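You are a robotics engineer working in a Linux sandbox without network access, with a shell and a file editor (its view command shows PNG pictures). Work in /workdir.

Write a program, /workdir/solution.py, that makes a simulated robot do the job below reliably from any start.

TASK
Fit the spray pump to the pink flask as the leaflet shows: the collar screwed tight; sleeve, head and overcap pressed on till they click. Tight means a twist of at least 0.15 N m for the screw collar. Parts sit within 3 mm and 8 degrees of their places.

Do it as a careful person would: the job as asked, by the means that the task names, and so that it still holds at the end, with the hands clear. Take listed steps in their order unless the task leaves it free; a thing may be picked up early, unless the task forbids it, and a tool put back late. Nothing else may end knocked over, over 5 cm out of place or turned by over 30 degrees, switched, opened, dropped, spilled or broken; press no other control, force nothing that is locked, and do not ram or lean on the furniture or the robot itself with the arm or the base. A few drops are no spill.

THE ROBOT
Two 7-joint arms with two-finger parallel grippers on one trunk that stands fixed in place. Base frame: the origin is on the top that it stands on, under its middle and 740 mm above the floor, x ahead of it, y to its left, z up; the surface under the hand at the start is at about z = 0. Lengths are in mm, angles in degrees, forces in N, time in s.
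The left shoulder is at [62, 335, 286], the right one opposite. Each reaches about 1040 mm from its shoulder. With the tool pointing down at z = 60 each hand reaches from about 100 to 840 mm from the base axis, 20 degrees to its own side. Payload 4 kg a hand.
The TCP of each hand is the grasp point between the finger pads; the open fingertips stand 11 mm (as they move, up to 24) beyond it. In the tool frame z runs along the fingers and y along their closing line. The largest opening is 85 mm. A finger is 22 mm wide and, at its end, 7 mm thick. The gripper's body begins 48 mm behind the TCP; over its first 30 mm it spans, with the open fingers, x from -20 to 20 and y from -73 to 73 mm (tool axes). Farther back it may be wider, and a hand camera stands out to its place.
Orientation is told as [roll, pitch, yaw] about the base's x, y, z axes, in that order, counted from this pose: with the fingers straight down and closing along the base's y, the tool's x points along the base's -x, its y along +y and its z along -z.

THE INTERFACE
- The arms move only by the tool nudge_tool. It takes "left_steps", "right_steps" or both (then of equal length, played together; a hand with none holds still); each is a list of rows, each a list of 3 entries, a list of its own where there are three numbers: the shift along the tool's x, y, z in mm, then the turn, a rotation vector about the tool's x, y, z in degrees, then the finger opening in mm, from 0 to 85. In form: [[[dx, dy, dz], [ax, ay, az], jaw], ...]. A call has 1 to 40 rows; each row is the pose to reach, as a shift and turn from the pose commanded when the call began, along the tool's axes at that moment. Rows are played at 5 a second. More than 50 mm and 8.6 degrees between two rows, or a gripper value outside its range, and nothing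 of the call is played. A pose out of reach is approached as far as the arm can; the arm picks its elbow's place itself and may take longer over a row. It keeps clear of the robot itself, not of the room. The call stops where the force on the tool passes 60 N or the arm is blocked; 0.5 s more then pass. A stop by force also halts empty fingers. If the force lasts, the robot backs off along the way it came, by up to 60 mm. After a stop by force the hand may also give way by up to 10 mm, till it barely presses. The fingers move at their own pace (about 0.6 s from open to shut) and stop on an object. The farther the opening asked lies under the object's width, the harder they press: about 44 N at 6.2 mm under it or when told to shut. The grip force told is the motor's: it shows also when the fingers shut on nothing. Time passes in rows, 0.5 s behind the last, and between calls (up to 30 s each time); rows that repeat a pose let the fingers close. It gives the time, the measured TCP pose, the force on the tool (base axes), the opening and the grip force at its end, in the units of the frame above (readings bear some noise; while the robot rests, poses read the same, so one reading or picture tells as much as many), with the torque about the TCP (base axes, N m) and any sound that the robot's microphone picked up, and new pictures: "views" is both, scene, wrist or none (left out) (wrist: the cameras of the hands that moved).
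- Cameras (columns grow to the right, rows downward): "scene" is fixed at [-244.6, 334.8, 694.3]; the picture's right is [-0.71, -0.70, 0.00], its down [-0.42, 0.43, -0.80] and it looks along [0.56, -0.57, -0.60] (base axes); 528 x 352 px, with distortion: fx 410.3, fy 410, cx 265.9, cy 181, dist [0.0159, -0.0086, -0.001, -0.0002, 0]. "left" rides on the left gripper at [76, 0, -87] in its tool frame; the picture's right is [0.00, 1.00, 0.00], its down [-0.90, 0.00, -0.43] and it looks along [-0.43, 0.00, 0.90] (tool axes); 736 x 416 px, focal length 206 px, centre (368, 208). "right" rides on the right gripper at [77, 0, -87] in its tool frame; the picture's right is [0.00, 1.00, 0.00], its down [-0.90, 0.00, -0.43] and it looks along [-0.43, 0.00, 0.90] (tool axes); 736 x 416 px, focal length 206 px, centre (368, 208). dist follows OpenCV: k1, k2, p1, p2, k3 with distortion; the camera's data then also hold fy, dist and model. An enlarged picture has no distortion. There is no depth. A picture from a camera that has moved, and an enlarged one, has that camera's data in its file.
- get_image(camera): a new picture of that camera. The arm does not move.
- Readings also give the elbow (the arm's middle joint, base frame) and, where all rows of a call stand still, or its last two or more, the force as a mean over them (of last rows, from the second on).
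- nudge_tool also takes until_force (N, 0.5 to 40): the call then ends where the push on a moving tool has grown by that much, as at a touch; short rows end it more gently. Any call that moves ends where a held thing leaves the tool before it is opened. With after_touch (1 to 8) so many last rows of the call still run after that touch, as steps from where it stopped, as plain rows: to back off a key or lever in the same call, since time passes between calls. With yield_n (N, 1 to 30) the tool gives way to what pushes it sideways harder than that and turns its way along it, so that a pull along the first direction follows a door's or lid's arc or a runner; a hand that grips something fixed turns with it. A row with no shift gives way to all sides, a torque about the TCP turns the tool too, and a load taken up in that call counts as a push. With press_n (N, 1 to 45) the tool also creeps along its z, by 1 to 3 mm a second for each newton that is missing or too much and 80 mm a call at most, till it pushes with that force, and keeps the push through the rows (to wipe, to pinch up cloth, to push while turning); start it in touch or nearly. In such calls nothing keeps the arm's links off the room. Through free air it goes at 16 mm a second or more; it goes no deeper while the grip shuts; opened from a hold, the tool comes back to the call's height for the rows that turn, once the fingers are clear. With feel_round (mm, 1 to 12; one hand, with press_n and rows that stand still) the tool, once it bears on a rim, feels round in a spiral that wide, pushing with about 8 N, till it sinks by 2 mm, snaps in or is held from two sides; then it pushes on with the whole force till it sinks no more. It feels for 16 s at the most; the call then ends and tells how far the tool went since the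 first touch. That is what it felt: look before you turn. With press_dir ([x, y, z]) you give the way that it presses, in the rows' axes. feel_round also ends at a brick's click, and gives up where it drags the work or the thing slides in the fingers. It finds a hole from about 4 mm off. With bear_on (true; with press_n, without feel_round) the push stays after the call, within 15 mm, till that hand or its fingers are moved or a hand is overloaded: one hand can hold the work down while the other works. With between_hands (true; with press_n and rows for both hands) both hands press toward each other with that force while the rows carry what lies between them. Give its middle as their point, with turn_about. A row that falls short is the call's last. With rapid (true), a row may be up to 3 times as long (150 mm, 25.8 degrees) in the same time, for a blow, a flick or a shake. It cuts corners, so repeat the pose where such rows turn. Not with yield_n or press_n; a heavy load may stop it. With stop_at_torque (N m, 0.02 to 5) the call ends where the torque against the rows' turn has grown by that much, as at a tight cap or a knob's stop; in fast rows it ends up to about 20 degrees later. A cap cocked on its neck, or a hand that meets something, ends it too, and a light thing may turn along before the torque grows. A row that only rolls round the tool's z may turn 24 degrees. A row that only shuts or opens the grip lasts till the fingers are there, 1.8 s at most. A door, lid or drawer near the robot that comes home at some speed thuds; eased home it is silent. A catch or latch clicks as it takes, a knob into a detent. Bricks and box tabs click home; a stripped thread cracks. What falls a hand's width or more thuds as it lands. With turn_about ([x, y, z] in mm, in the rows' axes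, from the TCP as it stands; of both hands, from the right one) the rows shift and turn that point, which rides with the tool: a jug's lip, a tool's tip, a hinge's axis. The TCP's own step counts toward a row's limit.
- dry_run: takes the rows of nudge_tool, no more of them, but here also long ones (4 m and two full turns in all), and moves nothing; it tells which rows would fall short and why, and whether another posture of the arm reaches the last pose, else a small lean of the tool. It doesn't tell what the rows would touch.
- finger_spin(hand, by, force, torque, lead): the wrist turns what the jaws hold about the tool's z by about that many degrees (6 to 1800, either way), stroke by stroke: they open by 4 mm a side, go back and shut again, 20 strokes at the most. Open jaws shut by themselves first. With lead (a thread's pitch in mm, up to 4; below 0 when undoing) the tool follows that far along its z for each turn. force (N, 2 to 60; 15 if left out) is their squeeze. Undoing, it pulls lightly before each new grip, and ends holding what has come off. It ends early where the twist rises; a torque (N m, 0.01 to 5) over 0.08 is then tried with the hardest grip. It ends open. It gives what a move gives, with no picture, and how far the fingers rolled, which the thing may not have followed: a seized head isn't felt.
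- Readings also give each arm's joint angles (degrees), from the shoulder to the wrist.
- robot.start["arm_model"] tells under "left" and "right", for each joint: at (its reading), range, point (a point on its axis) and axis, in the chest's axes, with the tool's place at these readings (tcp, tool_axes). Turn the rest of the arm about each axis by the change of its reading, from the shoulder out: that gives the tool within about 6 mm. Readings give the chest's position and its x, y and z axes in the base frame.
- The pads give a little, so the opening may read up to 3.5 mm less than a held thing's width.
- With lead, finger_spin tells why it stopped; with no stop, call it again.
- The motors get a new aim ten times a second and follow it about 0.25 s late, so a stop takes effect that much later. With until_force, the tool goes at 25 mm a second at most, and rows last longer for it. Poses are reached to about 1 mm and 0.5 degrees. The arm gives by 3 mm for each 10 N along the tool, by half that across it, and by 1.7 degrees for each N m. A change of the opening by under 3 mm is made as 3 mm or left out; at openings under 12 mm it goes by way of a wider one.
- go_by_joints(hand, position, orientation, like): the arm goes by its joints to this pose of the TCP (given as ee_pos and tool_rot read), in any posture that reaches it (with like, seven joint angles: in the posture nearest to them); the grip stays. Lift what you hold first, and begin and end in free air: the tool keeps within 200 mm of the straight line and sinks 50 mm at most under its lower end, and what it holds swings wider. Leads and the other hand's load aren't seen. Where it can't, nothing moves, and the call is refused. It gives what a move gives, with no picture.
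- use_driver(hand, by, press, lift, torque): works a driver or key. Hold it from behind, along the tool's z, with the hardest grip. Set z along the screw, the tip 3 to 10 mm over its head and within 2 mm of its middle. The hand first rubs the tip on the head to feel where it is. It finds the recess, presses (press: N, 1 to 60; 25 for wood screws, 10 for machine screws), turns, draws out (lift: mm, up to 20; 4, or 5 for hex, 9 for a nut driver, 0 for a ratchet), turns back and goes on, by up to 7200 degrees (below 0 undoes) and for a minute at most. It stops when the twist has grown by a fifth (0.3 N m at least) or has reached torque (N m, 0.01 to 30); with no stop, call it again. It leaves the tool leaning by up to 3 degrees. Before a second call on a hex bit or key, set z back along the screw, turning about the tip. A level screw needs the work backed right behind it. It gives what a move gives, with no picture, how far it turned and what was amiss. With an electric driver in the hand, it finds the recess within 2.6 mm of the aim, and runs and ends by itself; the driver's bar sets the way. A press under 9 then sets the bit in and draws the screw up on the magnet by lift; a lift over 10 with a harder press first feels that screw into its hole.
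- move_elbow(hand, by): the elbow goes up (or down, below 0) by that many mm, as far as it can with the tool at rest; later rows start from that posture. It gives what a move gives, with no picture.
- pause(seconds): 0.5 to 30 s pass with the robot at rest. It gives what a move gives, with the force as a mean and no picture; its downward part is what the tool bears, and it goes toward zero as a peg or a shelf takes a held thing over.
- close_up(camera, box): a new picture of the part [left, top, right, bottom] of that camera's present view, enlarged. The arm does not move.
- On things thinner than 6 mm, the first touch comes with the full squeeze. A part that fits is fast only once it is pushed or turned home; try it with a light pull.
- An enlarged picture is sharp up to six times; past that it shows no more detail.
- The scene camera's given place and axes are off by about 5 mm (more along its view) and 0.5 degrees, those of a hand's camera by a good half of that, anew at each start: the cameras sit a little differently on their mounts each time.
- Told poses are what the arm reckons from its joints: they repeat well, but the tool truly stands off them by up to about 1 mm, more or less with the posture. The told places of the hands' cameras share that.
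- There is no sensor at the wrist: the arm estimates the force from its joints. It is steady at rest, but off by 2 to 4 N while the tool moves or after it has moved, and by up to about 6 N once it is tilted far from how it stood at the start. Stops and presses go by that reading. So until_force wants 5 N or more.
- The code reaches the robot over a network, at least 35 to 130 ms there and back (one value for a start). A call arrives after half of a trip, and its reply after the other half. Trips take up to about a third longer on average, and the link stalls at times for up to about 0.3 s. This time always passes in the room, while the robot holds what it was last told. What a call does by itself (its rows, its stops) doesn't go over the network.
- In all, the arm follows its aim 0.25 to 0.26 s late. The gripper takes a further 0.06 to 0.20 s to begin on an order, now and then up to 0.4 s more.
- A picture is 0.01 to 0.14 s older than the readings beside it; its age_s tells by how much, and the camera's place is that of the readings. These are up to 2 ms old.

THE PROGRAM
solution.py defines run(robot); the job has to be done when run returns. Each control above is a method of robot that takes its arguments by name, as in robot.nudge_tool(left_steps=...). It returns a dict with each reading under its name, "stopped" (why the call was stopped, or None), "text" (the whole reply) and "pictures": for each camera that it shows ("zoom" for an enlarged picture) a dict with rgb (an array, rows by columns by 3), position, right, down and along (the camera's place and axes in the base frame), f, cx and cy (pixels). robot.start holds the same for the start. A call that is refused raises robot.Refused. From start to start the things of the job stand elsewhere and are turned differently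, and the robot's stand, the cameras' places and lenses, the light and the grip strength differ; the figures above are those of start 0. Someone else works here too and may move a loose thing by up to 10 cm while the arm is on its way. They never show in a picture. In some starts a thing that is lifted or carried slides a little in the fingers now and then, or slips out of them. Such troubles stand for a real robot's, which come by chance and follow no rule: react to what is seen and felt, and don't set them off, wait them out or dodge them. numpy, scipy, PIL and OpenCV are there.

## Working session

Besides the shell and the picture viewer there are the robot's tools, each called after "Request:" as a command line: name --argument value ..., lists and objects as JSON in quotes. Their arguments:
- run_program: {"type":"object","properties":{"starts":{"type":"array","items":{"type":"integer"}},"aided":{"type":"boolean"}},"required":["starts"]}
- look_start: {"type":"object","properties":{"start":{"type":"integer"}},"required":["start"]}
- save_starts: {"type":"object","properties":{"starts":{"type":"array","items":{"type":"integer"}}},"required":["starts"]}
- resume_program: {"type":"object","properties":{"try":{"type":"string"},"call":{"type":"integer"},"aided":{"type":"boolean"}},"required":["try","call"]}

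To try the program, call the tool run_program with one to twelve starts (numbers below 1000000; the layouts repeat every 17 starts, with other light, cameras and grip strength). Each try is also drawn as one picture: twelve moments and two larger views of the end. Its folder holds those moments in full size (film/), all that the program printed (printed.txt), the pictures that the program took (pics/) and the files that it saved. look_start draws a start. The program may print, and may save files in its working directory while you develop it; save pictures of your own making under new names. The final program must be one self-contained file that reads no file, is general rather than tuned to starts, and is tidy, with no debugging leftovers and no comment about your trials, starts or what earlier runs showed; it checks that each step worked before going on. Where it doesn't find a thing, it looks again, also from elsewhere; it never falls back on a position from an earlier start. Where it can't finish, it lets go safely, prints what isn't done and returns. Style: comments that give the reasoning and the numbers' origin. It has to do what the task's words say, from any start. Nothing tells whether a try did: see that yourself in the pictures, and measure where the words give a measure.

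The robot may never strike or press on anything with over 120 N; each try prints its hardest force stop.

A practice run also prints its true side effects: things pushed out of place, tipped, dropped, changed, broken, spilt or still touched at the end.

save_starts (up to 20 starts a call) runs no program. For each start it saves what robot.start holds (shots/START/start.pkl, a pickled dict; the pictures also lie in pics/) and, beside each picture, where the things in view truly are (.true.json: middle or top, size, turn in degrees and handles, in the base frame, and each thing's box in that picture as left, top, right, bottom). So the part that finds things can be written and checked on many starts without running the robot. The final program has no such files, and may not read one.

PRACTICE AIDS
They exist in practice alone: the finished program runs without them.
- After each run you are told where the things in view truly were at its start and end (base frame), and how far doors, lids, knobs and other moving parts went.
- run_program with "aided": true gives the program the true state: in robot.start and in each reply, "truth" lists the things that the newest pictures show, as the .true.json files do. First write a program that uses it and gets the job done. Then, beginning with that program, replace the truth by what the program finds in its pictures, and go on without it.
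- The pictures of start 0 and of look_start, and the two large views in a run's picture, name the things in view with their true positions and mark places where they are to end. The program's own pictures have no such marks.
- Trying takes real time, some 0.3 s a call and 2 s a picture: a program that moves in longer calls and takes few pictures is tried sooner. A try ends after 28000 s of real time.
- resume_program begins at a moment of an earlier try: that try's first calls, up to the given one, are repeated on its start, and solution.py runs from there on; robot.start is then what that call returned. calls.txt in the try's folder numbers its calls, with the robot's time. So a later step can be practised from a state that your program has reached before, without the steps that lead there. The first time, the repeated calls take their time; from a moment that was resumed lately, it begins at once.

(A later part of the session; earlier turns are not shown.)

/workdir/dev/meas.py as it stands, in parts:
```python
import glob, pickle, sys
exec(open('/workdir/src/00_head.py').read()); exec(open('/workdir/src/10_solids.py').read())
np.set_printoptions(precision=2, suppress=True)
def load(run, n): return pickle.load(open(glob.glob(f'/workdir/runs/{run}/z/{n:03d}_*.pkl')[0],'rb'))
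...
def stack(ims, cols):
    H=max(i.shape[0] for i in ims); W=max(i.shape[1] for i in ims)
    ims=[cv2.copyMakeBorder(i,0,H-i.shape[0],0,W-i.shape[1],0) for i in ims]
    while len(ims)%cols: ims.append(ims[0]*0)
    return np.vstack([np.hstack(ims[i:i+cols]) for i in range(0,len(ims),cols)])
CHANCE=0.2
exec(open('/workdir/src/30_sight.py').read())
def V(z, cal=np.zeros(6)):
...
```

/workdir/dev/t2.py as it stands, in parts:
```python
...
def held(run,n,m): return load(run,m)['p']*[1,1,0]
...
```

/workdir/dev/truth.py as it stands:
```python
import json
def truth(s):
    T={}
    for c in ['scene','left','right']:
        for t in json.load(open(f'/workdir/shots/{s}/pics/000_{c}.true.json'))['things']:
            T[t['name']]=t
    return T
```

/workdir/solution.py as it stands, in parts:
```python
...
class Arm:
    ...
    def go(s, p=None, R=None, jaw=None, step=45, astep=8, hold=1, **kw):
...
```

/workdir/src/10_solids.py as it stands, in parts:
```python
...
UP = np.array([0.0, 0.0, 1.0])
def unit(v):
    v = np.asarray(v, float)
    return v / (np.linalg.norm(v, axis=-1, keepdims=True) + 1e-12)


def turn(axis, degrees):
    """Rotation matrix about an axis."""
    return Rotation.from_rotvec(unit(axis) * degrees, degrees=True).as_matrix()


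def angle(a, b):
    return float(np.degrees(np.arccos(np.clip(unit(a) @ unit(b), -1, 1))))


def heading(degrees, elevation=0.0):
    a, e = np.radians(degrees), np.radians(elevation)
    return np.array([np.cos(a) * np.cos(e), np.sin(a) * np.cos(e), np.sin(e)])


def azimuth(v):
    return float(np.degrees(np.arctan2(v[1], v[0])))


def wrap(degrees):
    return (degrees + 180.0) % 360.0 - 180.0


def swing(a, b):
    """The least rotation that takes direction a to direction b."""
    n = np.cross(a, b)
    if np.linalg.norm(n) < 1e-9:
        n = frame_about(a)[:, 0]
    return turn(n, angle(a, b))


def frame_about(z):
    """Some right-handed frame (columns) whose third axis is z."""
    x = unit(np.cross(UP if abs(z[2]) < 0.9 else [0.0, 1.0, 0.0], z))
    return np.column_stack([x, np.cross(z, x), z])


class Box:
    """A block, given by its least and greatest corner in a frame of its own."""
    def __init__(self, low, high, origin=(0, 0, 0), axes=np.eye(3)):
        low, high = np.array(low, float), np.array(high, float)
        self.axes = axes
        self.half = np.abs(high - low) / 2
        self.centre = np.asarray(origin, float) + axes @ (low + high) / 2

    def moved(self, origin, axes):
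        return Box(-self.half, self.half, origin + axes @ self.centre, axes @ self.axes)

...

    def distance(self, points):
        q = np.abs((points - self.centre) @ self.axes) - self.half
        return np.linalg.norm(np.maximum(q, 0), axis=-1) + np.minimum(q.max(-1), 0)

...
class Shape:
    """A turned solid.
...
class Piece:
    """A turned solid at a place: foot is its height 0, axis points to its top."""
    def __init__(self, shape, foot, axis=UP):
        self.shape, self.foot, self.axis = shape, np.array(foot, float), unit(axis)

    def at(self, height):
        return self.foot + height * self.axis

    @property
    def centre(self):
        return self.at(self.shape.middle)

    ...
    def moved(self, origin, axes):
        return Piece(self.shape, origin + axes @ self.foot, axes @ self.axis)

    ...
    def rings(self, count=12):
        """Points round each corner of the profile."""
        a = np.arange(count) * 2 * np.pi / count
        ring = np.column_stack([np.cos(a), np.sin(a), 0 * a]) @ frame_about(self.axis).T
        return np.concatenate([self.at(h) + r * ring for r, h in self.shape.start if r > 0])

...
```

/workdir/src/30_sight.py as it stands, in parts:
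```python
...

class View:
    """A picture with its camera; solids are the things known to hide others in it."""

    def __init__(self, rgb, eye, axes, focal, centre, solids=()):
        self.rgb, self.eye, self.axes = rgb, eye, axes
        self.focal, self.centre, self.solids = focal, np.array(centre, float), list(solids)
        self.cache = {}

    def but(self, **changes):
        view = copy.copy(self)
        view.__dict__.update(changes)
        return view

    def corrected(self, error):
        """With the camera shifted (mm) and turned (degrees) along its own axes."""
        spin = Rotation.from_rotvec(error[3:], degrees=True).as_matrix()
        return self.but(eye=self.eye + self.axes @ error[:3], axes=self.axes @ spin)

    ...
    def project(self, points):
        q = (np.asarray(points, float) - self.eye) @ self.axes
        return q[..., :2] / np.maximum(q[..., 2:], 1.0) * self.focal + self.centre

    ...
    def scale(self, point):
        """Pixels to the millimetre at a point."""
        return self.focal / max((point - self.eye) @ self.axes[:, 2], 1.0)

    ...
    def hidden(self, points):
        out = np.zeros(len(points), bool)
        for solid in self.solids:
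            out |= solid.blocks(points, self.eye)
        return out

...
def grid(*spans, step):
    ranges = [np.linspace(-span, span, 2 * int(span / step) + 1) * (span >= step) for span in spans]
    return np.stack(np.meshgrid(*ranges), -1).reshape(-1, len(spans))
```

View /workdir/pics/m.png

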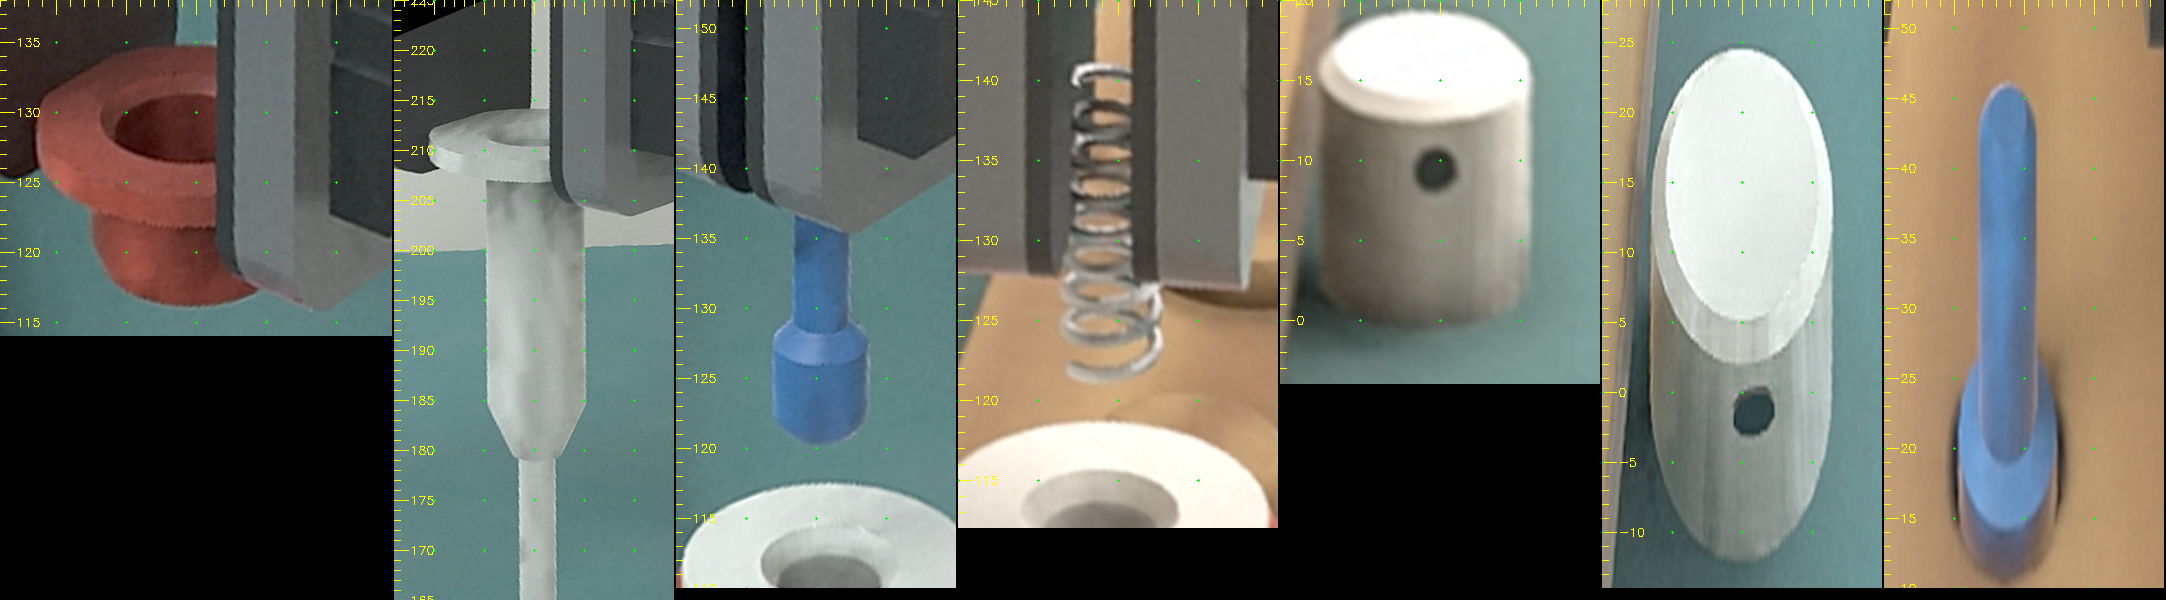

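```bash
cd /workdir
cat > src/00_head.py <<'E'
"""Fit the spray pump to the pink flask, in the order of the leaflet."""

import copy
import itertools
from collections import namedtuple

import cv2
import numpy as np
from scipy.optimize import least_squares, minimize
from scipy.spatial.transform import Rotation


class Trouble(Exception):
    """A step did not come out as planned."""
E
cat > src/40_arm.py <<'E'


# ---------------------------------------------------------------------------
# The arms
# ---------------------------------------------------------------------------

# The tool's axes with the fingers straight down, at zero roll, pitch and yaw.
DOWN = np.diag([-1.0, 1.0, -1.0])
# From the arm model: shoulder to elbow, elbow to wrist, wrist to TCP.
UPPER_ARM, FOREARM, HAND = 421.0, 314.0, 310.0


class Pose(namedtuple("Pose", "origin axes")):
    """Where a tool is; the columns of axes are its x, y and z."""

    def shifted(self, by):
        return Pose(self.origin + by, self.axes)

    def raised_to(self, z):
        return self.shifted(UP * max(z - self.origin[2], 0))

    def place(self, points):
        return self.origin + points @ self.axes.T

    def step_to(self, other):
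        """The shift and the rotation vector to another pose, in this one's axes."""
        spin = Rotation.from_matrix(self.axes.T @ other.axes).as_rotvec(degrees=True)
        return self.axes.T @ (other.origin - self.origin), spin

    def gap_to(self, other):
        return [float(np.linalg.norm(v)) for v in self.step_to(other)]

    @property
    def wrist(self):
        return self.origin - HAND * self.axes[:, 2]

    @property
    def tilt(self):
        return angle(self.axes[:, 2], -UP)


def fingertip(opening):
    """How far the fingertips stand beyond the TCP (measured on the table top)."""
    return float(np.interp(opening, [0, 12, 25, 40, 60, 85], [24, 24.5, 24.1, 22.8, 19.1, 11]))


def hand_boxes(opening):
    """The gripper in the tool frame, from its data and from pictures of it: the
    palm, camera and wrist, then each finger's linkage, backing and pad."""
    tip, y = fingertip(opening), opening / 2
    boxes = [Box((-20, -43, -80), (20, 43, -58)), Box((-40, -62, -155), (40, 62, -80)),
             Box((40, -25, -140), (102, 25, -88)), Box((-48, -48, -HAND - 45), (48, 48, -155))]
    for side in (1, -1):
        boxes += [Box((-20, side * min(y + 2, 8), -80), (20, side * (y + 15), tip - 39)),
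                  Box((-14, side * (y + 15), tip - 57), (14, side * (y + 24), tip - 36)),
                  Box((-14, side * (y + 24), tip - 57), (14, side * (y + 31), tip - 43)),
                  Box((-10, side * 30, -85), (10, side * (55 + y / 3), tip - 57)),
                  Box((-7.5, side * (y + 7), tip - 39), (7.5, side * (y + 15), tip - 4)),
                  Box((-11, side * y, tip - 38), (11, side * (y + 7), tip))]
    return boxes


def hand_points(opening):
    """Points on the gripper's surface, closer together toward the fingertips,
    whose corners are rounded by 4 mm."""
    tip = fingertip(opening)
    points = np.concatenate([box.surface(np.clip((tip - box.centre[2]) / 4.5, 4.5, 40))
                             for box in hand_boxes(opening)])
    corner = np.column_stack([np.abs(points[:, 0]) - 7, points[:, 2] - tip + 4])
    at = (corner > 0).all(1)
    rounded = 4 * unit(corner[at])
    points[at, 0] = np.sign(points[at, 0]) * (7 + rounded[:, 0])
    points[at, 2] = tip - 4 + rounded[:, 1]
    return points


def limb(a, b, radius):
    length = np.linalg.norm(b - a)
    return Box((-radius, -radius, 0), (radius, radius, length), a, frame_about(unit(b - a)))


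def clearance(points, solids):
    """The least distance from the points to any of the solids, up to 60 mm."""
    least, low, high = 60.0, points.min(0), points.max(0)
    for solid in solids:
        near = points[((points > solid.least - least) & (points < solid.most + least)).all(1)] \
            if ((low < solid.most + least) & (high > solid.least - least)).all() else ()
        if len(near):
            least = min(least, solid.distance(near).min())
    return least


def line(a, b, step):
    """Poses along the straight way from one pose to another."""
    shift, spin = a.step_to(b)
    count = max(1, int(np.ceil(max(np.linalg.norm(shift) / step, np.linalg.norm(spin) / 6))))
    return [Pose(a.place(k * shift), a.axes @ Rotation.from_rotvec(k * spin, degrees=True).as_matrix())
            for k in np.arange(1, count + 1) / count]


class Arm:
    def __init__(self, robot, side):
        self.robot, self.side = robot, side
        self.outward = 1 if side == "left" else -1
        self.shoulder = np.array([60.0, 330.0 * self.outward, 286.0])
        self.read(robot.start)
        self.jaw = min(self.opening, 85.0)
        # What it holds, as a piece in the tool frame.
        self.held = None
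        camera = View.of(robot.start["pictures"][side])
        self.mount = camera.but(eye=self.pose.axes.T @ (camera.eye - self.pose.origin),
                                axes=self.pose.axes.T @ camera.axes)
        self.camera_error = np.zeros(6)
        # High on its own side, out of the other arm's way, the wrist in mid-range.
        self.home = Pose(self.shoulder * [1, 1, 0] + [380, 60 * self.outward, 420],
                         turn(UP, 180 + 9 * self.outward) @ DOWN)

    def read(self, reply):
        def value(name):
            return np.array(reply[f"{self.side}_{name}"], float)

        spin = Rotation.from_euler("xyz", value("tool_rot"), degrees=True).as_matrix()
        self.pose = Pose(value("ee_pos"), spin @ DOWN)
        self.opening, self.force = float(value("gripper_width")), value("force")
        self.elbow, self.joints = value("elbow"), value("joint angles")
        return reply

    def solids(self):
        return ([box.moved(*self.pose) for box in hand_boxes(self.opening)]
                + [limb(self.shoulder, self.elbow, 55), limb(self.elbow, self.pose.wrist, 50)])

    def posture(self, pose):
        """The elbow's place, the wrist's bend and its roll at a pose if the elbow
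        stays up, or None if that is beyond the joints' ranges."""
        span = pose.wrist - self.shoulder
        length = np.linalg.norm(span)
        if not 255 < length < UPPER_ARM + FOREARM - 8 or np.hypot(*span[:2]) < 150:
            return None
        span /= length
        along = (UPPER_ARM ** 2 - FOREARM ** 2 + length ** 2) / (2 * length)
        elbow = self.shoulder + along * span + np.sqrt(UPPER_ARM ** 2 - along ** 2) * unit(UP - span * span[2])
        x, y, z = unit(pose.wrist - elbow) @ pose.axes
        bend, roll = np.degrees([np.arccos(z), np.arctan2(-y, x)])
        # A straight wrist has to whirl round for the smallest turn of the tool.
        return (elbow, bend, roll) if 18 < bend < 113 else None

    def strain(self, pose):
        """0 for an easy pose, more toward the joints' limits, infinite beyond."""
        posture = self.posture(pose)
        if posture is None or abs(posture[2]) > 160:
            return np.inf
        length = np.linalg.norm(pose.wrist - self.shoulder)
        return (max(abs(posture[2]) - 125, 0) / 15 + max(abs(posture[1] - 68) - 33, 0) / 8
                + max(abs(length - 500) - 190, 0) / 25)

    def outline(self, pose, hand):
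        """Points on the hand and the forearm at a pose; hand has the former in the tool frame."""
        forearm = limb(self.posture(pose)[0], pose.wrist, 45)
        return np.concatenate([pose.place(hand), forearm.surface(60)])

    def arc(self, a, b):
        """Poses from a to b that swing round the shoulder, as the first joint does,
        and roll the wrist the way that keeps off its stop. None if out of range."""
        ends = [self.posture(pose) for pose in (a, b)]
        if None in ends:
            return None
        spans = [(pose.wrist - self.shoulder) * [1, 1, 0] for pose in (a, b)]
        bearing, radii = azimuth(spans[0]), np.linalg.norm(spans, axis=1)
        sweep = wrap(azimuth(spans[1]) - bearing)
        first, last = turn(UP, -bearing) @ a.axes, turn(UP, -bearing - sweep) @ b.axes
        lean = Rotation.from_matrix(swing(first[:, 2], last[:, 2]))
        least_roll = azimuth(((lean.as_matrix() @ first).T @ last)[:, 0])

        def pose_at(k, roll):
            axes = (turn(UP, bearing + k * sweep) @ Rotation.from_rotvec(k * lean.as_rotvec()).as_matrix()
                    @ first @ turn(UP, k * roll))
            origin = (self.shoulder + heading(bearing + k * sweep) * np.interp(k, [0, 1], radii)
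                      + HAND * axes[:, 2])
            return Pose(np.append(origin[:2], a.origin[2] + k * (b.origin[2] - a.origin[2])), axes)

        for roll in (least_roll, least_roll - 360 * np.sign(least_roll)):
            poses = [pose_at(k, roll) for k in np.linspace(0, 1, 13)]
            postures = [self.posture(pose) for pose in poses]
            if None not in postures and np.abs(np.diff([p[2] for p in postures])).max() < 90:
                # Rows may be 50 mm and 8.6 degrees apart.
                steps = np.max([p.gap_to(q) for p, q in zip(poses, poses[1:])], axis=0) / [45, 8]
                count = max(int(np.ceil(12 * steps.max())), 1)
                return [pose_at(k / count, roll) for k in range(1, count + 1)]
        return None

    def route(self, goal, solids, start=None):
        """The lowest way up, over and down to a pose that keeps clear of the solids."""
        start = start or self.pose
        hand = hand_points(self.jaw)[::3]
        if self.held:
            hand = np.concatenate([hand, self.held.rings(6)])
        lower, upper = sorted((start.origin[2], goal.origin[2]))
        for height in (lower, upper, upper + 40, upper + 90, upper + 160, upper + 250):
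            a, b = start.raised_to(height), goal.raised_to(height)
            across = self.arc(a, b)
            if across is None:
                continue
            up, down = line(start, a, 35), line(b, goal, 35)
            # The arm cuts corners by some millimetres, so the way across keeps 15.
            checks = [(pose, 15) for pose in across] + [(pose, 0) for pose in up + down]
            if all(self.posture(pose) and clearance(self.outline(pose, hand), solids) > margin
                   for pose, margin in checks):
                return up + across + down
        return None

    def rows(self, base, poses):
        return [[v.tolist() for v in base.step_to(pose)] + [float(self.jaw)] for pose in poses]

    def can_follow(self, poses):
        """Asks the robot itself, which knows where its elbow will go."""
        poses = poses[::-(len(poses) // 36 + 1)][::-1]
        reply = self.robot.dry_run(**{f"{self.side}_steps": self.rows(self.pose, poses)})
        return "fall short" not in reply["text"]

    def play(self, poses, rest=2, **options):
        """Runs through the poses, and rests some rows for the arm to catch up."""
        poses, base = poses + poses[-1:] * rest, self.pose
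        for first in range(0, len(poses), 40):
            batch = poses[first:first + 40]
            reply = self.read(self.robot.nudge_tool(
                **{f"{self.side}_steps": self.rows(base, batch)}, **options))
            if reply["stopped"]:
                break
            base = batch[-1]
        return reply

    def follow(self, poses):
        reply = self.play(poses)
        distance, turned = self.pose.gap_to(poses[-1])
        if reply["stopped"] or distance > 12 or turned > 4:
            raise Trouble(f"the {self.side} hand did not get where it should")

    def settle(self, goal):
        """Takes out what a move has left over, which may be a millimetre."""
        for _ in range(3):
            distance, turned = self.pose.gap_to(goal)
            if distance < 0.35 and turned < 0.25:
                break
            self.follow(line(self.pose, goal, 15))

    def set_jaw(self, opening):
        if opening != self.jaw:
            self.jaw = opening
            self.play([self.pose])

    def camera(self, pose=None):
        pose = pose or self.pose
        return self.mount.but(eye=pose.place(self.mount.eye), axes=pose.axes @ self.mount.axes)

    def picture(self, target, width):
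        """An enlarged picture that is about so many mm wide at the target."""
        camera = self.camera()
        whole = np.array(camera.rgb.shape[1::-1])
        # Past six times an enlargement shows no more.
        size = np.ceil(whole * np.clip(width * camera.scale(target) / whole[0], 1 / 6, 1))
        corner = np.clip(np.rint(camera.project(target) - size / 2), 0, whole - size)
        box = [int(v) for v in (*corner, *(corner + size))]
        reply = self.robot.close_up(camera=self.side, box=box)
        return View.of(reply["pictures"]["zoom"]).corrected(self.camera_error)
E
python3 - <<'E'
import re
s=open('/workdir/src/10_solids.py').read()
s=s.replace('''        self.centre = np.asarray(origin, float) + axes @ (low + high) / 2
''','''        self.centre = np.asarray(origin, float) + axes @ (low + high) / 2
        extent = np.abs(axes) @ self.half
        self.least, self.most = self.centre - extent, self.centre + extent
''')
s=s.replace('''    def distance(self, points):
        q = np.abs''','''    def surface(self, spacing):
        counts = np.ceil(2 * self.half / spacing).astype(int) + 1
        lattice = np.stack(np.meshgrid(*(np.linspace(-1, 1, n) for n in counts)), -1).reshape(-1, 3)
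        return self.centre + (lattice[np.abs(lattice).max(1) == 1] * self.half) @ self.axes.T

    def distance(self, points):
        q = np.abs''')
s=s.replace('''        self.shape, self.foot, self.axis = shape, np.array(foot, float), unit(axis)
''','''        self.shape, self.foot, self.axis = shape, np.array(foot, float), unit(axis)
        ends = np.array([self.at(shape.low), self.at(shape.high)])
        extent = shape.radius * np.sqrt(np.maximum(1 - self.axis ** 2, 0))
        self.least, self.most = ends.min(0) - extent, ends.max(0) + extent
''')
open('/workdir/src/10_solids.py','w').write(s)
s=open('/workdir/src/30_sight.py').read()
s=s.replace('''    def but(self, **changes):''','''    @staticmethod
    def of(picture):
        axes = np.column_stack([picture[name] for name in ("right", "down", "along")])
        # The camera's data count from the picture's corner, arrays from a pixel's middle.
        return View(np.asarray(picture["rgb"]), np.array(picture["position"], float), axes,
                    picture["f"], (picture["cx"] - 0.5, picture["cy"] - 0.5))

    def but(self, **changes):''')
s=s.replace('''class View:''','''# The edge response that a wrong fit collects in an ordinary picture.
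CHANCE = 0.2


class View:''')
open('/workdir/src/30_sight.py','w').write(s)
E
cat > dev/build.sh <<'E'
#!/bin/bash
# build.sh [extra dev files] -> solution.py
cd /workdir; cat src/*.py "$@" > solution.py; python3 -m py_compile solution.py && wc -l solution.py
E
chmod +x dev/build.sh
python3 - <<'E'
import pickle, numpy as np
np.set_printoptions(precision=1, suppress=True)
for s in range(17):
    d=pickle.load(open(f'/workdir/shots/{s}/start.pkl','rb'))
    print(s, np.array(d['left_ee_pos']), np.array(d['right_ee_pos']), np.array(d['chest position']), np.array(d['pictures']['scene']['position']), d['pictures']['left']['f'], d['pictures']['right']['f'], d['pictures']['left']['cx'])
print([k for k in d]); print(d['arm_model']['left'])
E
```

```text
0 [542.7   4.3 300.7] [ 434.  -431.9  356.3] [  0.    0.1 285.9] [-244.6  334.8  694.3] 205.5 205.5 368.0
1 [395.3 438.5 341.1] [375.3 -22.7 369.7] [  0.1  -0.1 285.8] [-118.6  178.9 1029.9] 205.5 205.5 368.0
2 [411.  206.5 289.3] [ 478.6 -258.2  343. ] [ -0.   -0.  285.8] [ -53.7 -445.7  828.3] 205.5 205.5 368.0
3 [402.8 221.4 342.3] [ 444.6 -116.9  284. ] [  0.1   0.1 286. ] [113.2 725.2 740.1] 205.5 205.5 368.0
4 [468.5 588.5 289.6] [375.   29.3 309.4] [  0.    0.1 285.8] [ -75.6   21.4 1118.2] 205.5 205.5 368.0
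5 [543.6  -5.1 318.4] [ 405.4 -495.7  362.5] [ -0.1   0.  285.9] [-17.3 292.8 866.5] 205.5 205.5 368.0
6 [453.9  76.  385.7] [ 453.5 -299.9  327.1] [  0.1  -0.1 285.8] [-220.   413.1  662. ] 205.5 205.5 368.0
7 [405.6 215.3 324.2] [ 405.7 -218.1  345.5] [  0.    0.1 285.7] [1104.9  516.2  648.3] 205.5 205.5 368.0
8 [474.  266.  282.4] [ 431.2 -160.   320.4] [  0.    0.1 285.8] [-328.2 -399.4  697.5] 205.5 205.5 368.0
9 [539.4  64.  330.3] [ 382.7 -254.7  356.5] [  0.   -0.  285.6] [-219.5  367.8  723.9] 205.5 205.5 368.0
10 [459.2  29.4 377.3] [ 359.5 -287.5  383.3] [  0.1  -0.1 285.7] [  11.3 -835.9  399.8] 205.5 205.5 368.0
11 [372.4 270.1 390.4] [375.5 -19.3 369.1] [ -0.1   0.2 285.7] [137.5 737.2 659.2] 205.5 205.5 368.0
12 [540.8  50.6 334.6] [ 441.4 -388.1  301.5] [  0.1  -0.2 285.8] [ 163.7 -827.   489.2] 205.5 205.5 368.0
13 [387.4 248.2 323.1] [371.  -61.6 316.9] [  0.1   0.  286. ] [  -7.    22.6 1041.8] 205.5 205.5 368.0
14 [453.4 486.2 323.3] [376.4  11.7 321.9] [ -0.1   0.1 285.8] [-154.3 -420.4  789.4] 205.5 205.5 368.0
15 [479.5 403.7 330.9] [376.  -14.1 306.3] [ -0.1   0.  286. ] [129.2 853.9 470.6] 205.5 205.5 368.0
16 [469.6 386.9 315.1] [458.2 -29.9 360.4] [  0.1   0.1 286. ] [ -55.4  127.8 1008.6] 205.5 205.5 368.0
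['stopped', 'text', 'time', 'left_ee_pos', 'left_tool_rot', 'left_force', 'left_wrist_torque', 'left_gripper_width', 'left_finger_force', 'left_joint angles', 'left_elbow', 'right_ee_pos', 'right_tool_rot', 'right_force', 'right_wrist_torque', 'right_gripper_width', 'right_finger_force', 'right_joint angles', 'right_elbow', 'chest position', 'chest axes', 'pictures', 'arm_model']
{'at': [15.41, 15.44, 31.16, 88.78, -8.08, 77.94, -163.41], 'range': [[-175.0, 175.0], [-126.0, 126.0], [-175.0, 175.0], [2.0, 145.0], [-175.0, 175.0], [-117.0, 117.0], [-175.0, 175.0]], 'point': [[60.0, 330.0, -128.3], [61.4, 335.2, 0.0], [117.1, 326.5, 202.8], [172.7, 305.5, 404.7], [369.8, 357.3, 360.7], [469.2, 386.6, 338.7], [469.5, 386.6, 171.3]], 'axis': [[0.0, 0.0, -1.0], [0.2657, 0.9641, 0.0], [0.2566, -0.0707, 0.9639], [-0.2535, 0.9575, 0.1377], [0.9379, 0.2782, -0.2072], [-0.2843, 0.9587, 0.0002], [0.0015, 0.0007, -1.0]], 'slides': [False, False, False, False, False, False, False], 'tcp': [469.7, 386.7, 29.2], 'tool_axes': [[-1.0, 0.0013, -0.0015], [0.0013, 1.0, 0.0007], [0.0015, 0.0007, -1.0]]}
```

```bash
cd /workdir; ls -la src dev | head -30; python3 - <<'E'
import sys; sys.path.insert(0,'dev')
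from truth import *
import numpy as np
for s in range(17):
    T=truth(s); f=T['square spray flask']
    def g(n): 
        t=T.get(n); return '-' if not t else '(%d,%d,y%d)'%(t['centre'][0],t['centre'][1],t['yaw'])
    print(s,'F',g('square spray flask'),'L',g('leaflet'),T.get('leaflet',{}).get('size'),'P',g('pump holder'),'B',g('pump body'),'C',g('closure holder'))
E
```

```text
dev:
total 48
drwxr-xr-x 2 agent agent 4096 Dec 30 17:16 .
drwxr-xr-x 8 agent agent 4096 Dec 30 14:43 ..
-rw-r--r-- 1 agent agent 3377 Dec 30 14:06 base.py
-rwxr-xr-x 1 agent agent  157 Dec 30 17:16 build.sh
-rw-r--r-- 1 agent agent  176 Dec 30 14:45 calL10.npy
-rw-r--r-- 1 agent agent 2543 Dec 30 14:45 meas.py
-rwxr-xr-x 1 agent agent  740 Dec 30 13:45 mont.py
-rw-r--r-- 1 agent agent 1085 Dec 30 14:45 t1.py
-rw-r--r-- 1 agent agent  876 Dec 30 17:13 t2.py
-rw-r--r-- 1 agent agent  204 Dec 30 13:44 truth.py
-rw-r--r-- 1 agent agent 3124 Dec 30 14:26 x1.py

src:
total 52
drwxr-xr-x 2 agent agent  4096 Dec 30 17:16 .
drwxr-xr-x 8 agent agent  4096 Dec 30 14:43 ..
-rw-r--r-- 1 agent agent   339 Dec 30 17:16 00_head.py
-rw-r--r-- 1 agent agent  9105 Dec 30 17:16 10_solids.py
-rw-r--r-- 1 agent agent 10280 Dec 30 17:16 30_sight.py
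-rw-r--r-- 1 agent agent 12390 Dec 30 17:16 40_arm.py
0 F (300,-100,y-90) L (569,-53,y-88) [420.0, 193.0, 265.0] P (311,134,y-82) B (302,201,y-82) C (290,-320,y-90)
1 F (250,0,y-90) L (508,131,y-82) [420.0, 193.0, 265.0] P (236,257,y-111) B (261,320,y-111) C (240,-220,y-90)
2 F (350,-50,y-90) L (617,-107,y-104) [420.0, 193.0, 265.0] P (295,204,y-96) B (302,272,y-96) C (213,-282,y-87)
3 F (350,50,y-90) L (580,71,y-98) [420.0, 193.0, 265.0] P (339,309,y-107) B (360,375,y-107) C (340,-170,y-90)
4 F (300,0,y-90) L (546,104,y-95) [420.0, 193.0, 265.0] P (225,234,y-74) B (207,300,y-74) C (290,-220,y-90)
5 F (300,-50,y-90) L (547,-122,y-87) [420.0, 193.0, 265.0] P - B (205,169,y-117) C (342,-289,y-89)
6 F (250,-100,y-90) L (490,-6,y-85) [420.0, 193.0, 265.0] P - B (116,53,y-77) C (240,-320,y-90)
7 F (600,-50,y180) L (587,-255,y176) [420.0, 193.0, 265.0] P - B (875,-22,y-174) C (380,-40,y-180)
8 F (300,50,y-90) L (591,29,y-96) [420.0, 193.0, 265.0] P (278,308,y-84) B (271,376,y-84) C (290,-170,y-90)
9 F (350,-50,y-90) L (562,-12,y-83) [420.0, 193.0, 265.0] P (258,176,y-92) B (261,244,y-92) C (314,-246,y-88)
10 F (350,0,y-90) L (623,-72,y-87) [420.0, 193.0, 265.0] P (317,232,y-90) B (317,301,y-90) C (363,-217,y-93)
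11 F (300,50,y-90) L (559,26,y-98) [420.0, 193.0, 265.0] P (194,269,y-111) B (218,333,y-111) C (250,-195,y-115)
12 F (350,50,y-90) L (615,20,y-83) [420.0, 193.0, 265.0] P (352,296,y-127) B (394,350,y-127) C (367,-184,y-70)
13 F (300,50,y-90) L (514,-77,y-96) [420.0, 193.0, 265.0] P (232,259,y-91) B (233,327,y-91) C (290,-170,y-90)
14 F (350,50,y-90) L (556,148,y-88) [420.0, 193.0, 265.0] P (324,247,y-76) B (308,314,y-76) C (436,-188,y-71)
15 F (350,100,y-90) L (591,78,y-93) [420.0, 193.0, 265.0] P (319,300,y-70) B (296,365,y-70) C (340,-120,y-90)
16 F (300,50,y-90) L (577,11,y-84) [420.0, 193.0, 265.0] P (333,255,y-104) B (350,322,y-104) C (330,-204,y-113)
```

```bash
cd /workdir; python3 - <<'E'
s=open('/workdir/src/40_arm.py').read()
s=s.replace('''            up, down = line(start, a, 35), line(b, goal, 35)
            # The arm cuts corners by some millimetres, so the way across keeps 15.
            checks = [(pose, 15) for pose in across] + [(pose, 0) for pose in up + down]
''','''            up, down = line(start, a, 35), line(b, goal, 35)
            # The arm cuts corners by some millimetres, so the way across keeps 15.
            checks = [(pose, 15) for pose in across] + [(pose, 0) for pose in down]
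''')
open('/workdir/src/40_arm.py','w').write(s)
E
cat > src/20_things.py <<'E'


# ---------------------------------------------------------------------------
# The things of the job, as measured in enlarged pictures
# ---------------------------------------------------------------------------

class Part:
    """A part of the pump. Heights on the part count from its foot.

    seat:    its foot's height over the flask's rim when it is home
    band:    from and to which height it is widest, where the pads take it
    free:    how much of its foot the fingers must leave free, to put it on
    let_go:  how far over its seat it is let go
    """

    def __init__(self, name, profile, seat, band, free, let_go):
        self.name, self.shape = name, Shape(profile)
        self.seat, self.band, self.free, self.let_go = seat, band, free, let_go


SEAL = Part("seal", [(6.6, 0, 1), (7.3, 0.8, 0), (7.3, 8, 0), (11, 8, 0.3), (11, 10, 0.4),
                     (6.3, 10, 0.3), (5.3, 9, 0.7), (5.3, 0, 1)],
            seat=-8, band=(8, 10), free=4.5, let_go=4.5)
BODY = Part("pump body", [(0, 0, 0), (1.1, 0, 0), (1.8, 2, 0), (1.8, 60, 0), (2.8, 60, 0), (5, 65, 0),
                          (5, 90, 0), (10.6, 90, 0.5), (10.6, 92, 0.5), (4.8, 92, 0.7), (3.7, 90.6, 0.6),
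                          (3.7, 66, 0), (0, 66, 0)],
            seat=-88, band=(90, 92), free=87, let_go=4)
SPRING = Part("spring", [(0, 0, 0), (3.1, 0, 0), (3.1, 18, 0), (0, 18, 0)],
              seat=-22, band=(0, 18), free=9, let_go=18.5)
PISTON = Part("piston", [(0, 0, 0), (2.6, 0, 0), (3.45, 1, 0), (3.45, 6, 0.3), (2, 8, 0), (2, 27, 0),
                         (1.2, 28, 0.2), (0, 28, 0)],
              seat=-4, band=(8, 27), free=17, let_go=0)
COLLAR = Part("collar", [(12, 0, 0.5), (13.65, 0, 0.5), (13.65, 20, 0.5), (7, 20, 0.4), (7, 25, 0.7),
                         (2.65, 25, 0.8), (2.65, 17, 0.5), (12, 17, 0)],
              seat=-13, band=(0, 20), free=8, let_go=7)
SLEEVE = Part("sleeve", [(14.2, 0, 0.7), (15.85, 0, 0.7), (15.85, 21.7, 0.2), (15.1, 22.5, 0.6),
                         (7.85, 22.5, 0.9), (7.85, 20.5, 0.7), (14.2, 20.5, 0)],
              seat=-13, band=(0, 21.7), free=8, let_go=2)
HEAD = Part("head", [(2.3, 0, 0.7), (6.5, 0, 0.5), (6.5, 13, 0.5), (5.5, 14, 0.5), (0, 14, 0),
                     (0, 8, 0), (2.3, 8, 0)],
            seat=16, band=(0, 13), free=4, let_go=2)
OVERCAP = Part("overcap", [(16.5, 0, 0.7), (18.6, 0, 0.7), (18.6, 39.5, 0.5), (17.1, 41, 0.5), (0, 41, 0),
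                           (0, 39, 0), (16.5, 39, 0)],
               seat=-4, band=(0, 39.5), free=20, let_go=2)
PARTS = (SEAL, BODY, SPRING, PISTON, COLLAR, SLEEVE, HEAD, OVERCAP)

# The flask's neck, with the rim at height 0, and the rim's height over the table.
NECK = Shape([(7.5, -15, 0), (11.2, -15, 0), (11.2, -0.6, 0), (10.6, 0, 0.4), (8.1, 0, 0.3), (7.5, -0.6, 1)])
RIM = 108.0

# The larger things, as boxes that stand on the table with their length along x.
FLASK = [Box((-25, -18, 30), (25, 18, 93))]
STAND = [Box((-40, -33, 0), (40, 33, 30))]
PUMP_HOLDER = [Box((-92, -28, 0), (92, 28, 20)), Box((-92, -28, 20), (-47, 28, 82))]
CLOSURE_HOLDER = [Box((-100, -28, 0), (100, 28, 12))]
# A board that leans back, toward +y.
LEAFLET = [Box((-210, 0, -6), (210, 328, 0), (0, -96, 0), turn((1, 0, 0), 54))]
TABLE = Box((-2000, -2000, -100), (2000, 2000, 0))
# The robot's post, its plate, and the feet of the arms.
TRUNK = [Box((-35, -35, 0), (35, 35, 1200)), Box((-70, -70, 0), (70, 70, 25)),
         Box((10, 280, 0), (110, 380, 200)), Box((10, -380, 0), (110, -280, 200))]


def stood(boxes, x, y, yaw):
    return [box.moved(np.array([x, y, 0.0]), turn(UP, yaw)) for box in boxes]
E
cat > src/50_bench.py <<'E'


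# ---------------------------------------------------------------------------
# Moving about and looking
# ---------------------------------------------------------------------------

def in_the_way(solids, eye, target, radius):
    """Those solids that may hide some of what lies within radius of the target."""
    sight = np.linspace(target, eye, 25)
    slack = np.linalg.norm(eye - target) / 40
    return [solid for solid in solids if solid.distance(sight).min() < radius + slack]


class Bench:
    """Both arms, and what is known to stand on the table."""

    def __init__(self, robot):
        self.robot = robot
        self.arms = Arm(robot, "left"), Arm(robot, "right")
        self.things = {}

    def other(self, arm):
        return self.arms[arm is self.arms[0]]

    def solids(self, without=None):
        return [TABLE] + TRUNK + [solid for key, solids in self.things.items()
                                  if key is not without for solid in solids]

    def around(self, arm, without=None):
        """All that an arm has to keep off."""
        other = self.other(arm)
        held = [other.held.moved(*other.pose)] if other.held else []
        return self.solids(without) + other.solids() + held

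    def unfold(self):
        """Brings both arms home with their elbows up, whatever posture they had."""
        for arm in self.arms:
            # go_by_joints may sink by 50 mm, and the leaflet is 265 high.
            arm.play(line(arm.pose, arm.pose.raised_to(400), 40))
        waiting = sorted(self.arms, key=lambda arm: -arm.outward * arm.pose.origin[1])
        for arm in waiting * 2:
            if arm.pose.gap_to(arm.home)[0] > 10:
                try:
                    self.rehome(arm)
                except self.robot.Refused:
                    continue

    def rehome(self, arm):
        rpy = Rotation.from_matrix(arm.home.axes @ DOWN).as_euler("xyz", degrees=True)
        arm.read(self.robot.go_by_joints(
            hand=arm.side, position=arm.home.origin.tolist(), orientation=rpy.tolist(),
            like=[0, 15, 0, 80, 0, 90, 0]))

    def travel(self, arm, goal, without=None):
        """Takes the arm to a pose in free air; False if there is no way."""
        poses = arm.route(goal, self.around(arm, without))
        if poses is None or not arm.can_follow(poses):
            return False
        arm.follow(poses)
        return True

    def rest(self, arm):
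        if arm.pose.gap_to(arm.home)[0] > 10 and not self.travel(arm, arm.home):
            arm.play(line(arm.pose, arm.pose.raised_to(400), 40))
            self.rehome(arm)

    def view(self, arm, target, width, without=None):
        """A picture from where the arm is, with what hides parts of it."""
        view = arm.picture(target, width)
        view.solids = in_the_way(self.around(arm, without)[1:] + arm.solids(), view.eye, target, width / 3)
        return view

    def vantages(self, arm, points, distance, elevations, unlike, without):
        """Poses from which the arm's camera sees the points, with their costs.

        Lower elevations in the list cost more, and so does a line of sight within
        60 degrees of one from an eye in unlike, since it tells little new.
        """
        target, solids, found = points.mean(0), self.around(arm, without)[1:], []
        now = arm.posture(arm.pose)
        for rank, elevation in enumerate(elevations):
            for bearing in range(0, 360, 30 if elevation < 90 else 360):
                eye = target + distance * heading(bearing, elevation)
                camera = arm.mount.but(eye=eye, solids=in_the_way(solids, eye, target, 40))
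                cost = 0.6 * rank + 8 * camera.hidden(points).mean() + sum(
                    max(60 - angle(eye - target, other - target), 0) / 12 for other in unlike)
                for lean, yaw in itertools.product((0, 25), range(0, 360, 30)):
                    axes = swing(-UP, heading(bearing + 180, lean - 90)) @ turn(UP, yaw) @ DOWN
                    pose = Pose(eye - axes @ arm.mount.eye, axes)
                    u, v = arm.camera(pose).project(target)
                    # The fingers fill the picture from row 195 down.
                    if 90 < u < 646 and 65 < v < 150 and arm.strain(pose) < np.inf:
                        way = (np.linalg.norm(pose.origin - arm.pose.origin) / 400
                               + (abs(arm.posture(pose)[2] - now[2]) / 120 if now else 0))
                        found.append((cost + lean / 50 + arm.strain(pose) + way, pose))
        return found

    def look(self, arms, points, width, distance=200, elevations=(55, 70, 40), unlike=(), without=None):
        """A picture of the points from the best place that one of the arms can reach."""
        points = np.atleast_2d(points)
        for reach in (distance, 1.5 * distance):
            options = [(cost, arm, pose) for arm in arms for cost, pose in
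                       self.vantages(arm, points, reach, elevations, unlike, without)]
            tries = 0
            for _, arm, pose in sorted(options, key=lambda option: option[0]):
                outline = arm.outline(pose, hand_points(arm.jaw)[::3])
                if clearance(outline, self.around(arm)) > 20:
                    if self.travel(arm, pose):
                        return arm, self.view(arm, points.mean(0), width, without)
                    tries += 1
                    if tries == 8:
                        break
        raise Trouble("there is no place to look from")

    def nearer(self, point):
        """The arm that has the easier reach to a point, with the other one at rest."""
        arm = min(self.arms, key=lambda arm: np.linalg.norm((point - arm.shoulder)[:2]))
        self.rest(self.other(arm))
        return arm

    def calibration_views(self, arm, rim):
        """Pictures of the neck from rolls, heights and sides that tell the camera's
        place on the hand apart from the neck's place on the table."""
        self.rest(self.other(arm))
        outward, views = azimuth(rim - arm.shoulder), []
        for roll, height, aside in ((-45, 190, 0), (-135, 70, 0), (-45, 70, -110),
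                                    (45, 70, 0), (135, 70, 110), (135, 170, 0)):
            axes = turn(UP, outward + 180 + roll) @ DOWN
            pose = Pose(rim + height * UP + axes @ [-0.3 * height, aside, 0], axes)
            if arm.strain(pose) < np.inf and self.travel(arm, pose):
                views.append(self.view(arm, rim, 90, without=NECK))
        return views
E
cat > dev/log.py <<'E'


# ---- DEV ONLY -------------------------------------------------------------
import os, pickle, time, json
np.set_printoptions(precision=2, suppress=True)
TRUTH = {}
TAG = ['']
class Spy:
    STD = ('time', 'left_', 'right_', 'chest', 'left joints', 'right joints')
    def __init__(s, robot):
        s.r, s.start, s.Refused, s.t, s.n = robot, robot.start, robot.Refused, {}, 0
        s.note(robot.start)
    def note(s, r):
        for t in r.get('truth') or []: TRUTH[t['name']] = t
    def __getattr__(s, name):
        def call(**kw):
            t0 = time.time(); r = getattr(s.r, name)(**kw); s.n += 1
            e = s.t.setdefault(name, [0, 0]); e[0] += 1; e[1] += time.time() - t0
            s.note(r)
            x = ' | '.join(l for l in r['text'].split('\n') if l and not l.startswith(s.STD) and not l.startswith('stops so far'))
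            if name not in ('close_up', 'get_image') and x and (name != 'dry_run' or 'short' in x): print(f'   ![{s.n}]', name, x[:230])
            return r
        return call
_picture = Arm.picture
def picture(self, target, width):
    v = _picture(self, target, width)
    os.makedirs('z', exist_ok=True); n = len(os.listdir('z'))
    pickle.dump(dict(rgb=v.rgb, eye=v.eye, axes=v.axes, focal=v.focal, centre=v.centre, side=self.side, p=self.pose.origin, R=self.pose.axes,
                     w=self.opening, err=self.camera_error, target=np.array(target), tag=TAG[0]), open(f'z/{n:03d}_{TAG[0]}.pkl', 'wb'))
    return v
Arm.picture = picture
E
cat > dev/x2.py <<'E'
def run(robot):
    robot = Spy(robot); b = Bench(robot); t0 = time.time()
    b.unfold()
    print('home', [a.joints for a in b.arms], time.time()-t0)
    for arm in b.arms:
        TAG[0] = 'over'; arm.picture(arm.pose.origin*[1,1,0], 9999)
    for arm in b.arms:
        pose = Pose(np.array([480., 120*arm.outward, 420]), turn(UP, 180-90*arm.outward) @ DOWN)
        print('over', b.travel(arm, pose), arm.joints); arm.picture(arm.pose.origin*[1,1,0], 9999); b.rest(arm)
    def st(name, model):
        t = TRUTH.get(name)
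        if t: b.things[name] = stood(model, *t['centre'][:2], t['yaw'])
    st('leaflet', LEAFLET); st('square spray flask', FLASK+STAND); st('pump holder', PUMP_HOLDER); st('closure holder', CLOSURE_HOLDER)
    rim = np.array(TRUTH['square spray flask']['centre'][:2] + [RIM]); b.things[NECK] = [Piece(NECK, rim)]
    TAG[0] = 'neck'
    for arm in b.arms:
        print('cal', len(b.calibration_views(arm, rim)), time.time()-t0)
    TAG[0] = 'tile'; yaw = TRUTH['square spray flask']['yaw']
    for a, c in ((330,-90),(330,90),(110,90),(110,-90),(-110,-90),(-110,90),(-330,90),(-330,-90)):
        p = rim*[1,1,0] + turn(UP, yaw) @ [a, c, 0]
        try:
            arm, v = b.look([b.nearer(p)], p, 480, distance=400, elevations=(90, 75, 60, 45))
            print('tile', p, arm.side, v.eye, arm.joints)
        except Trouble as e: print('tile', p, e)
    print('tiles', time.time()-t0)
    st('pump holder', PUMP_HOLDER); st('closure holder', CLOSURE_HOLDER)
    T0 = dict(TRUTH)
    names = ['neck seal','pump body','pump spring','pump piston','screw collar','collar sleeve','spray head','spray overcap']
    order = sorted([n for n in names if n in TRUTH], key=lambda n: (np.array(TRUTH[n]['centre']) - rim) @ heading(yaw))
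    print('missing', set(names)-set(order))
    for n in order:
        t = TRUTH[n]; c = np.array(t['centre']); c[2] = max(c[2], t['foot_top_z'][1]-20); TAG[0] = n.split()[1]
        pts = c + grid(5,5,3,step=3); eyes = []
        try:
            arm = b.nearer(c)
            for k in range(2):
                arm, v = b.look([arm], pts, 110, unlike=eyes); eyes.append(v.eye)
        except Trouble as e: print(n, e)
    json.dump(dict(first=T0, last=TRUTH), open('truth.json', 'w'))
    print(time.time()-t0, robot.t)
E
dev/build.sh dev/log.py dev/x2.py
```

```text
974 solution.py
```

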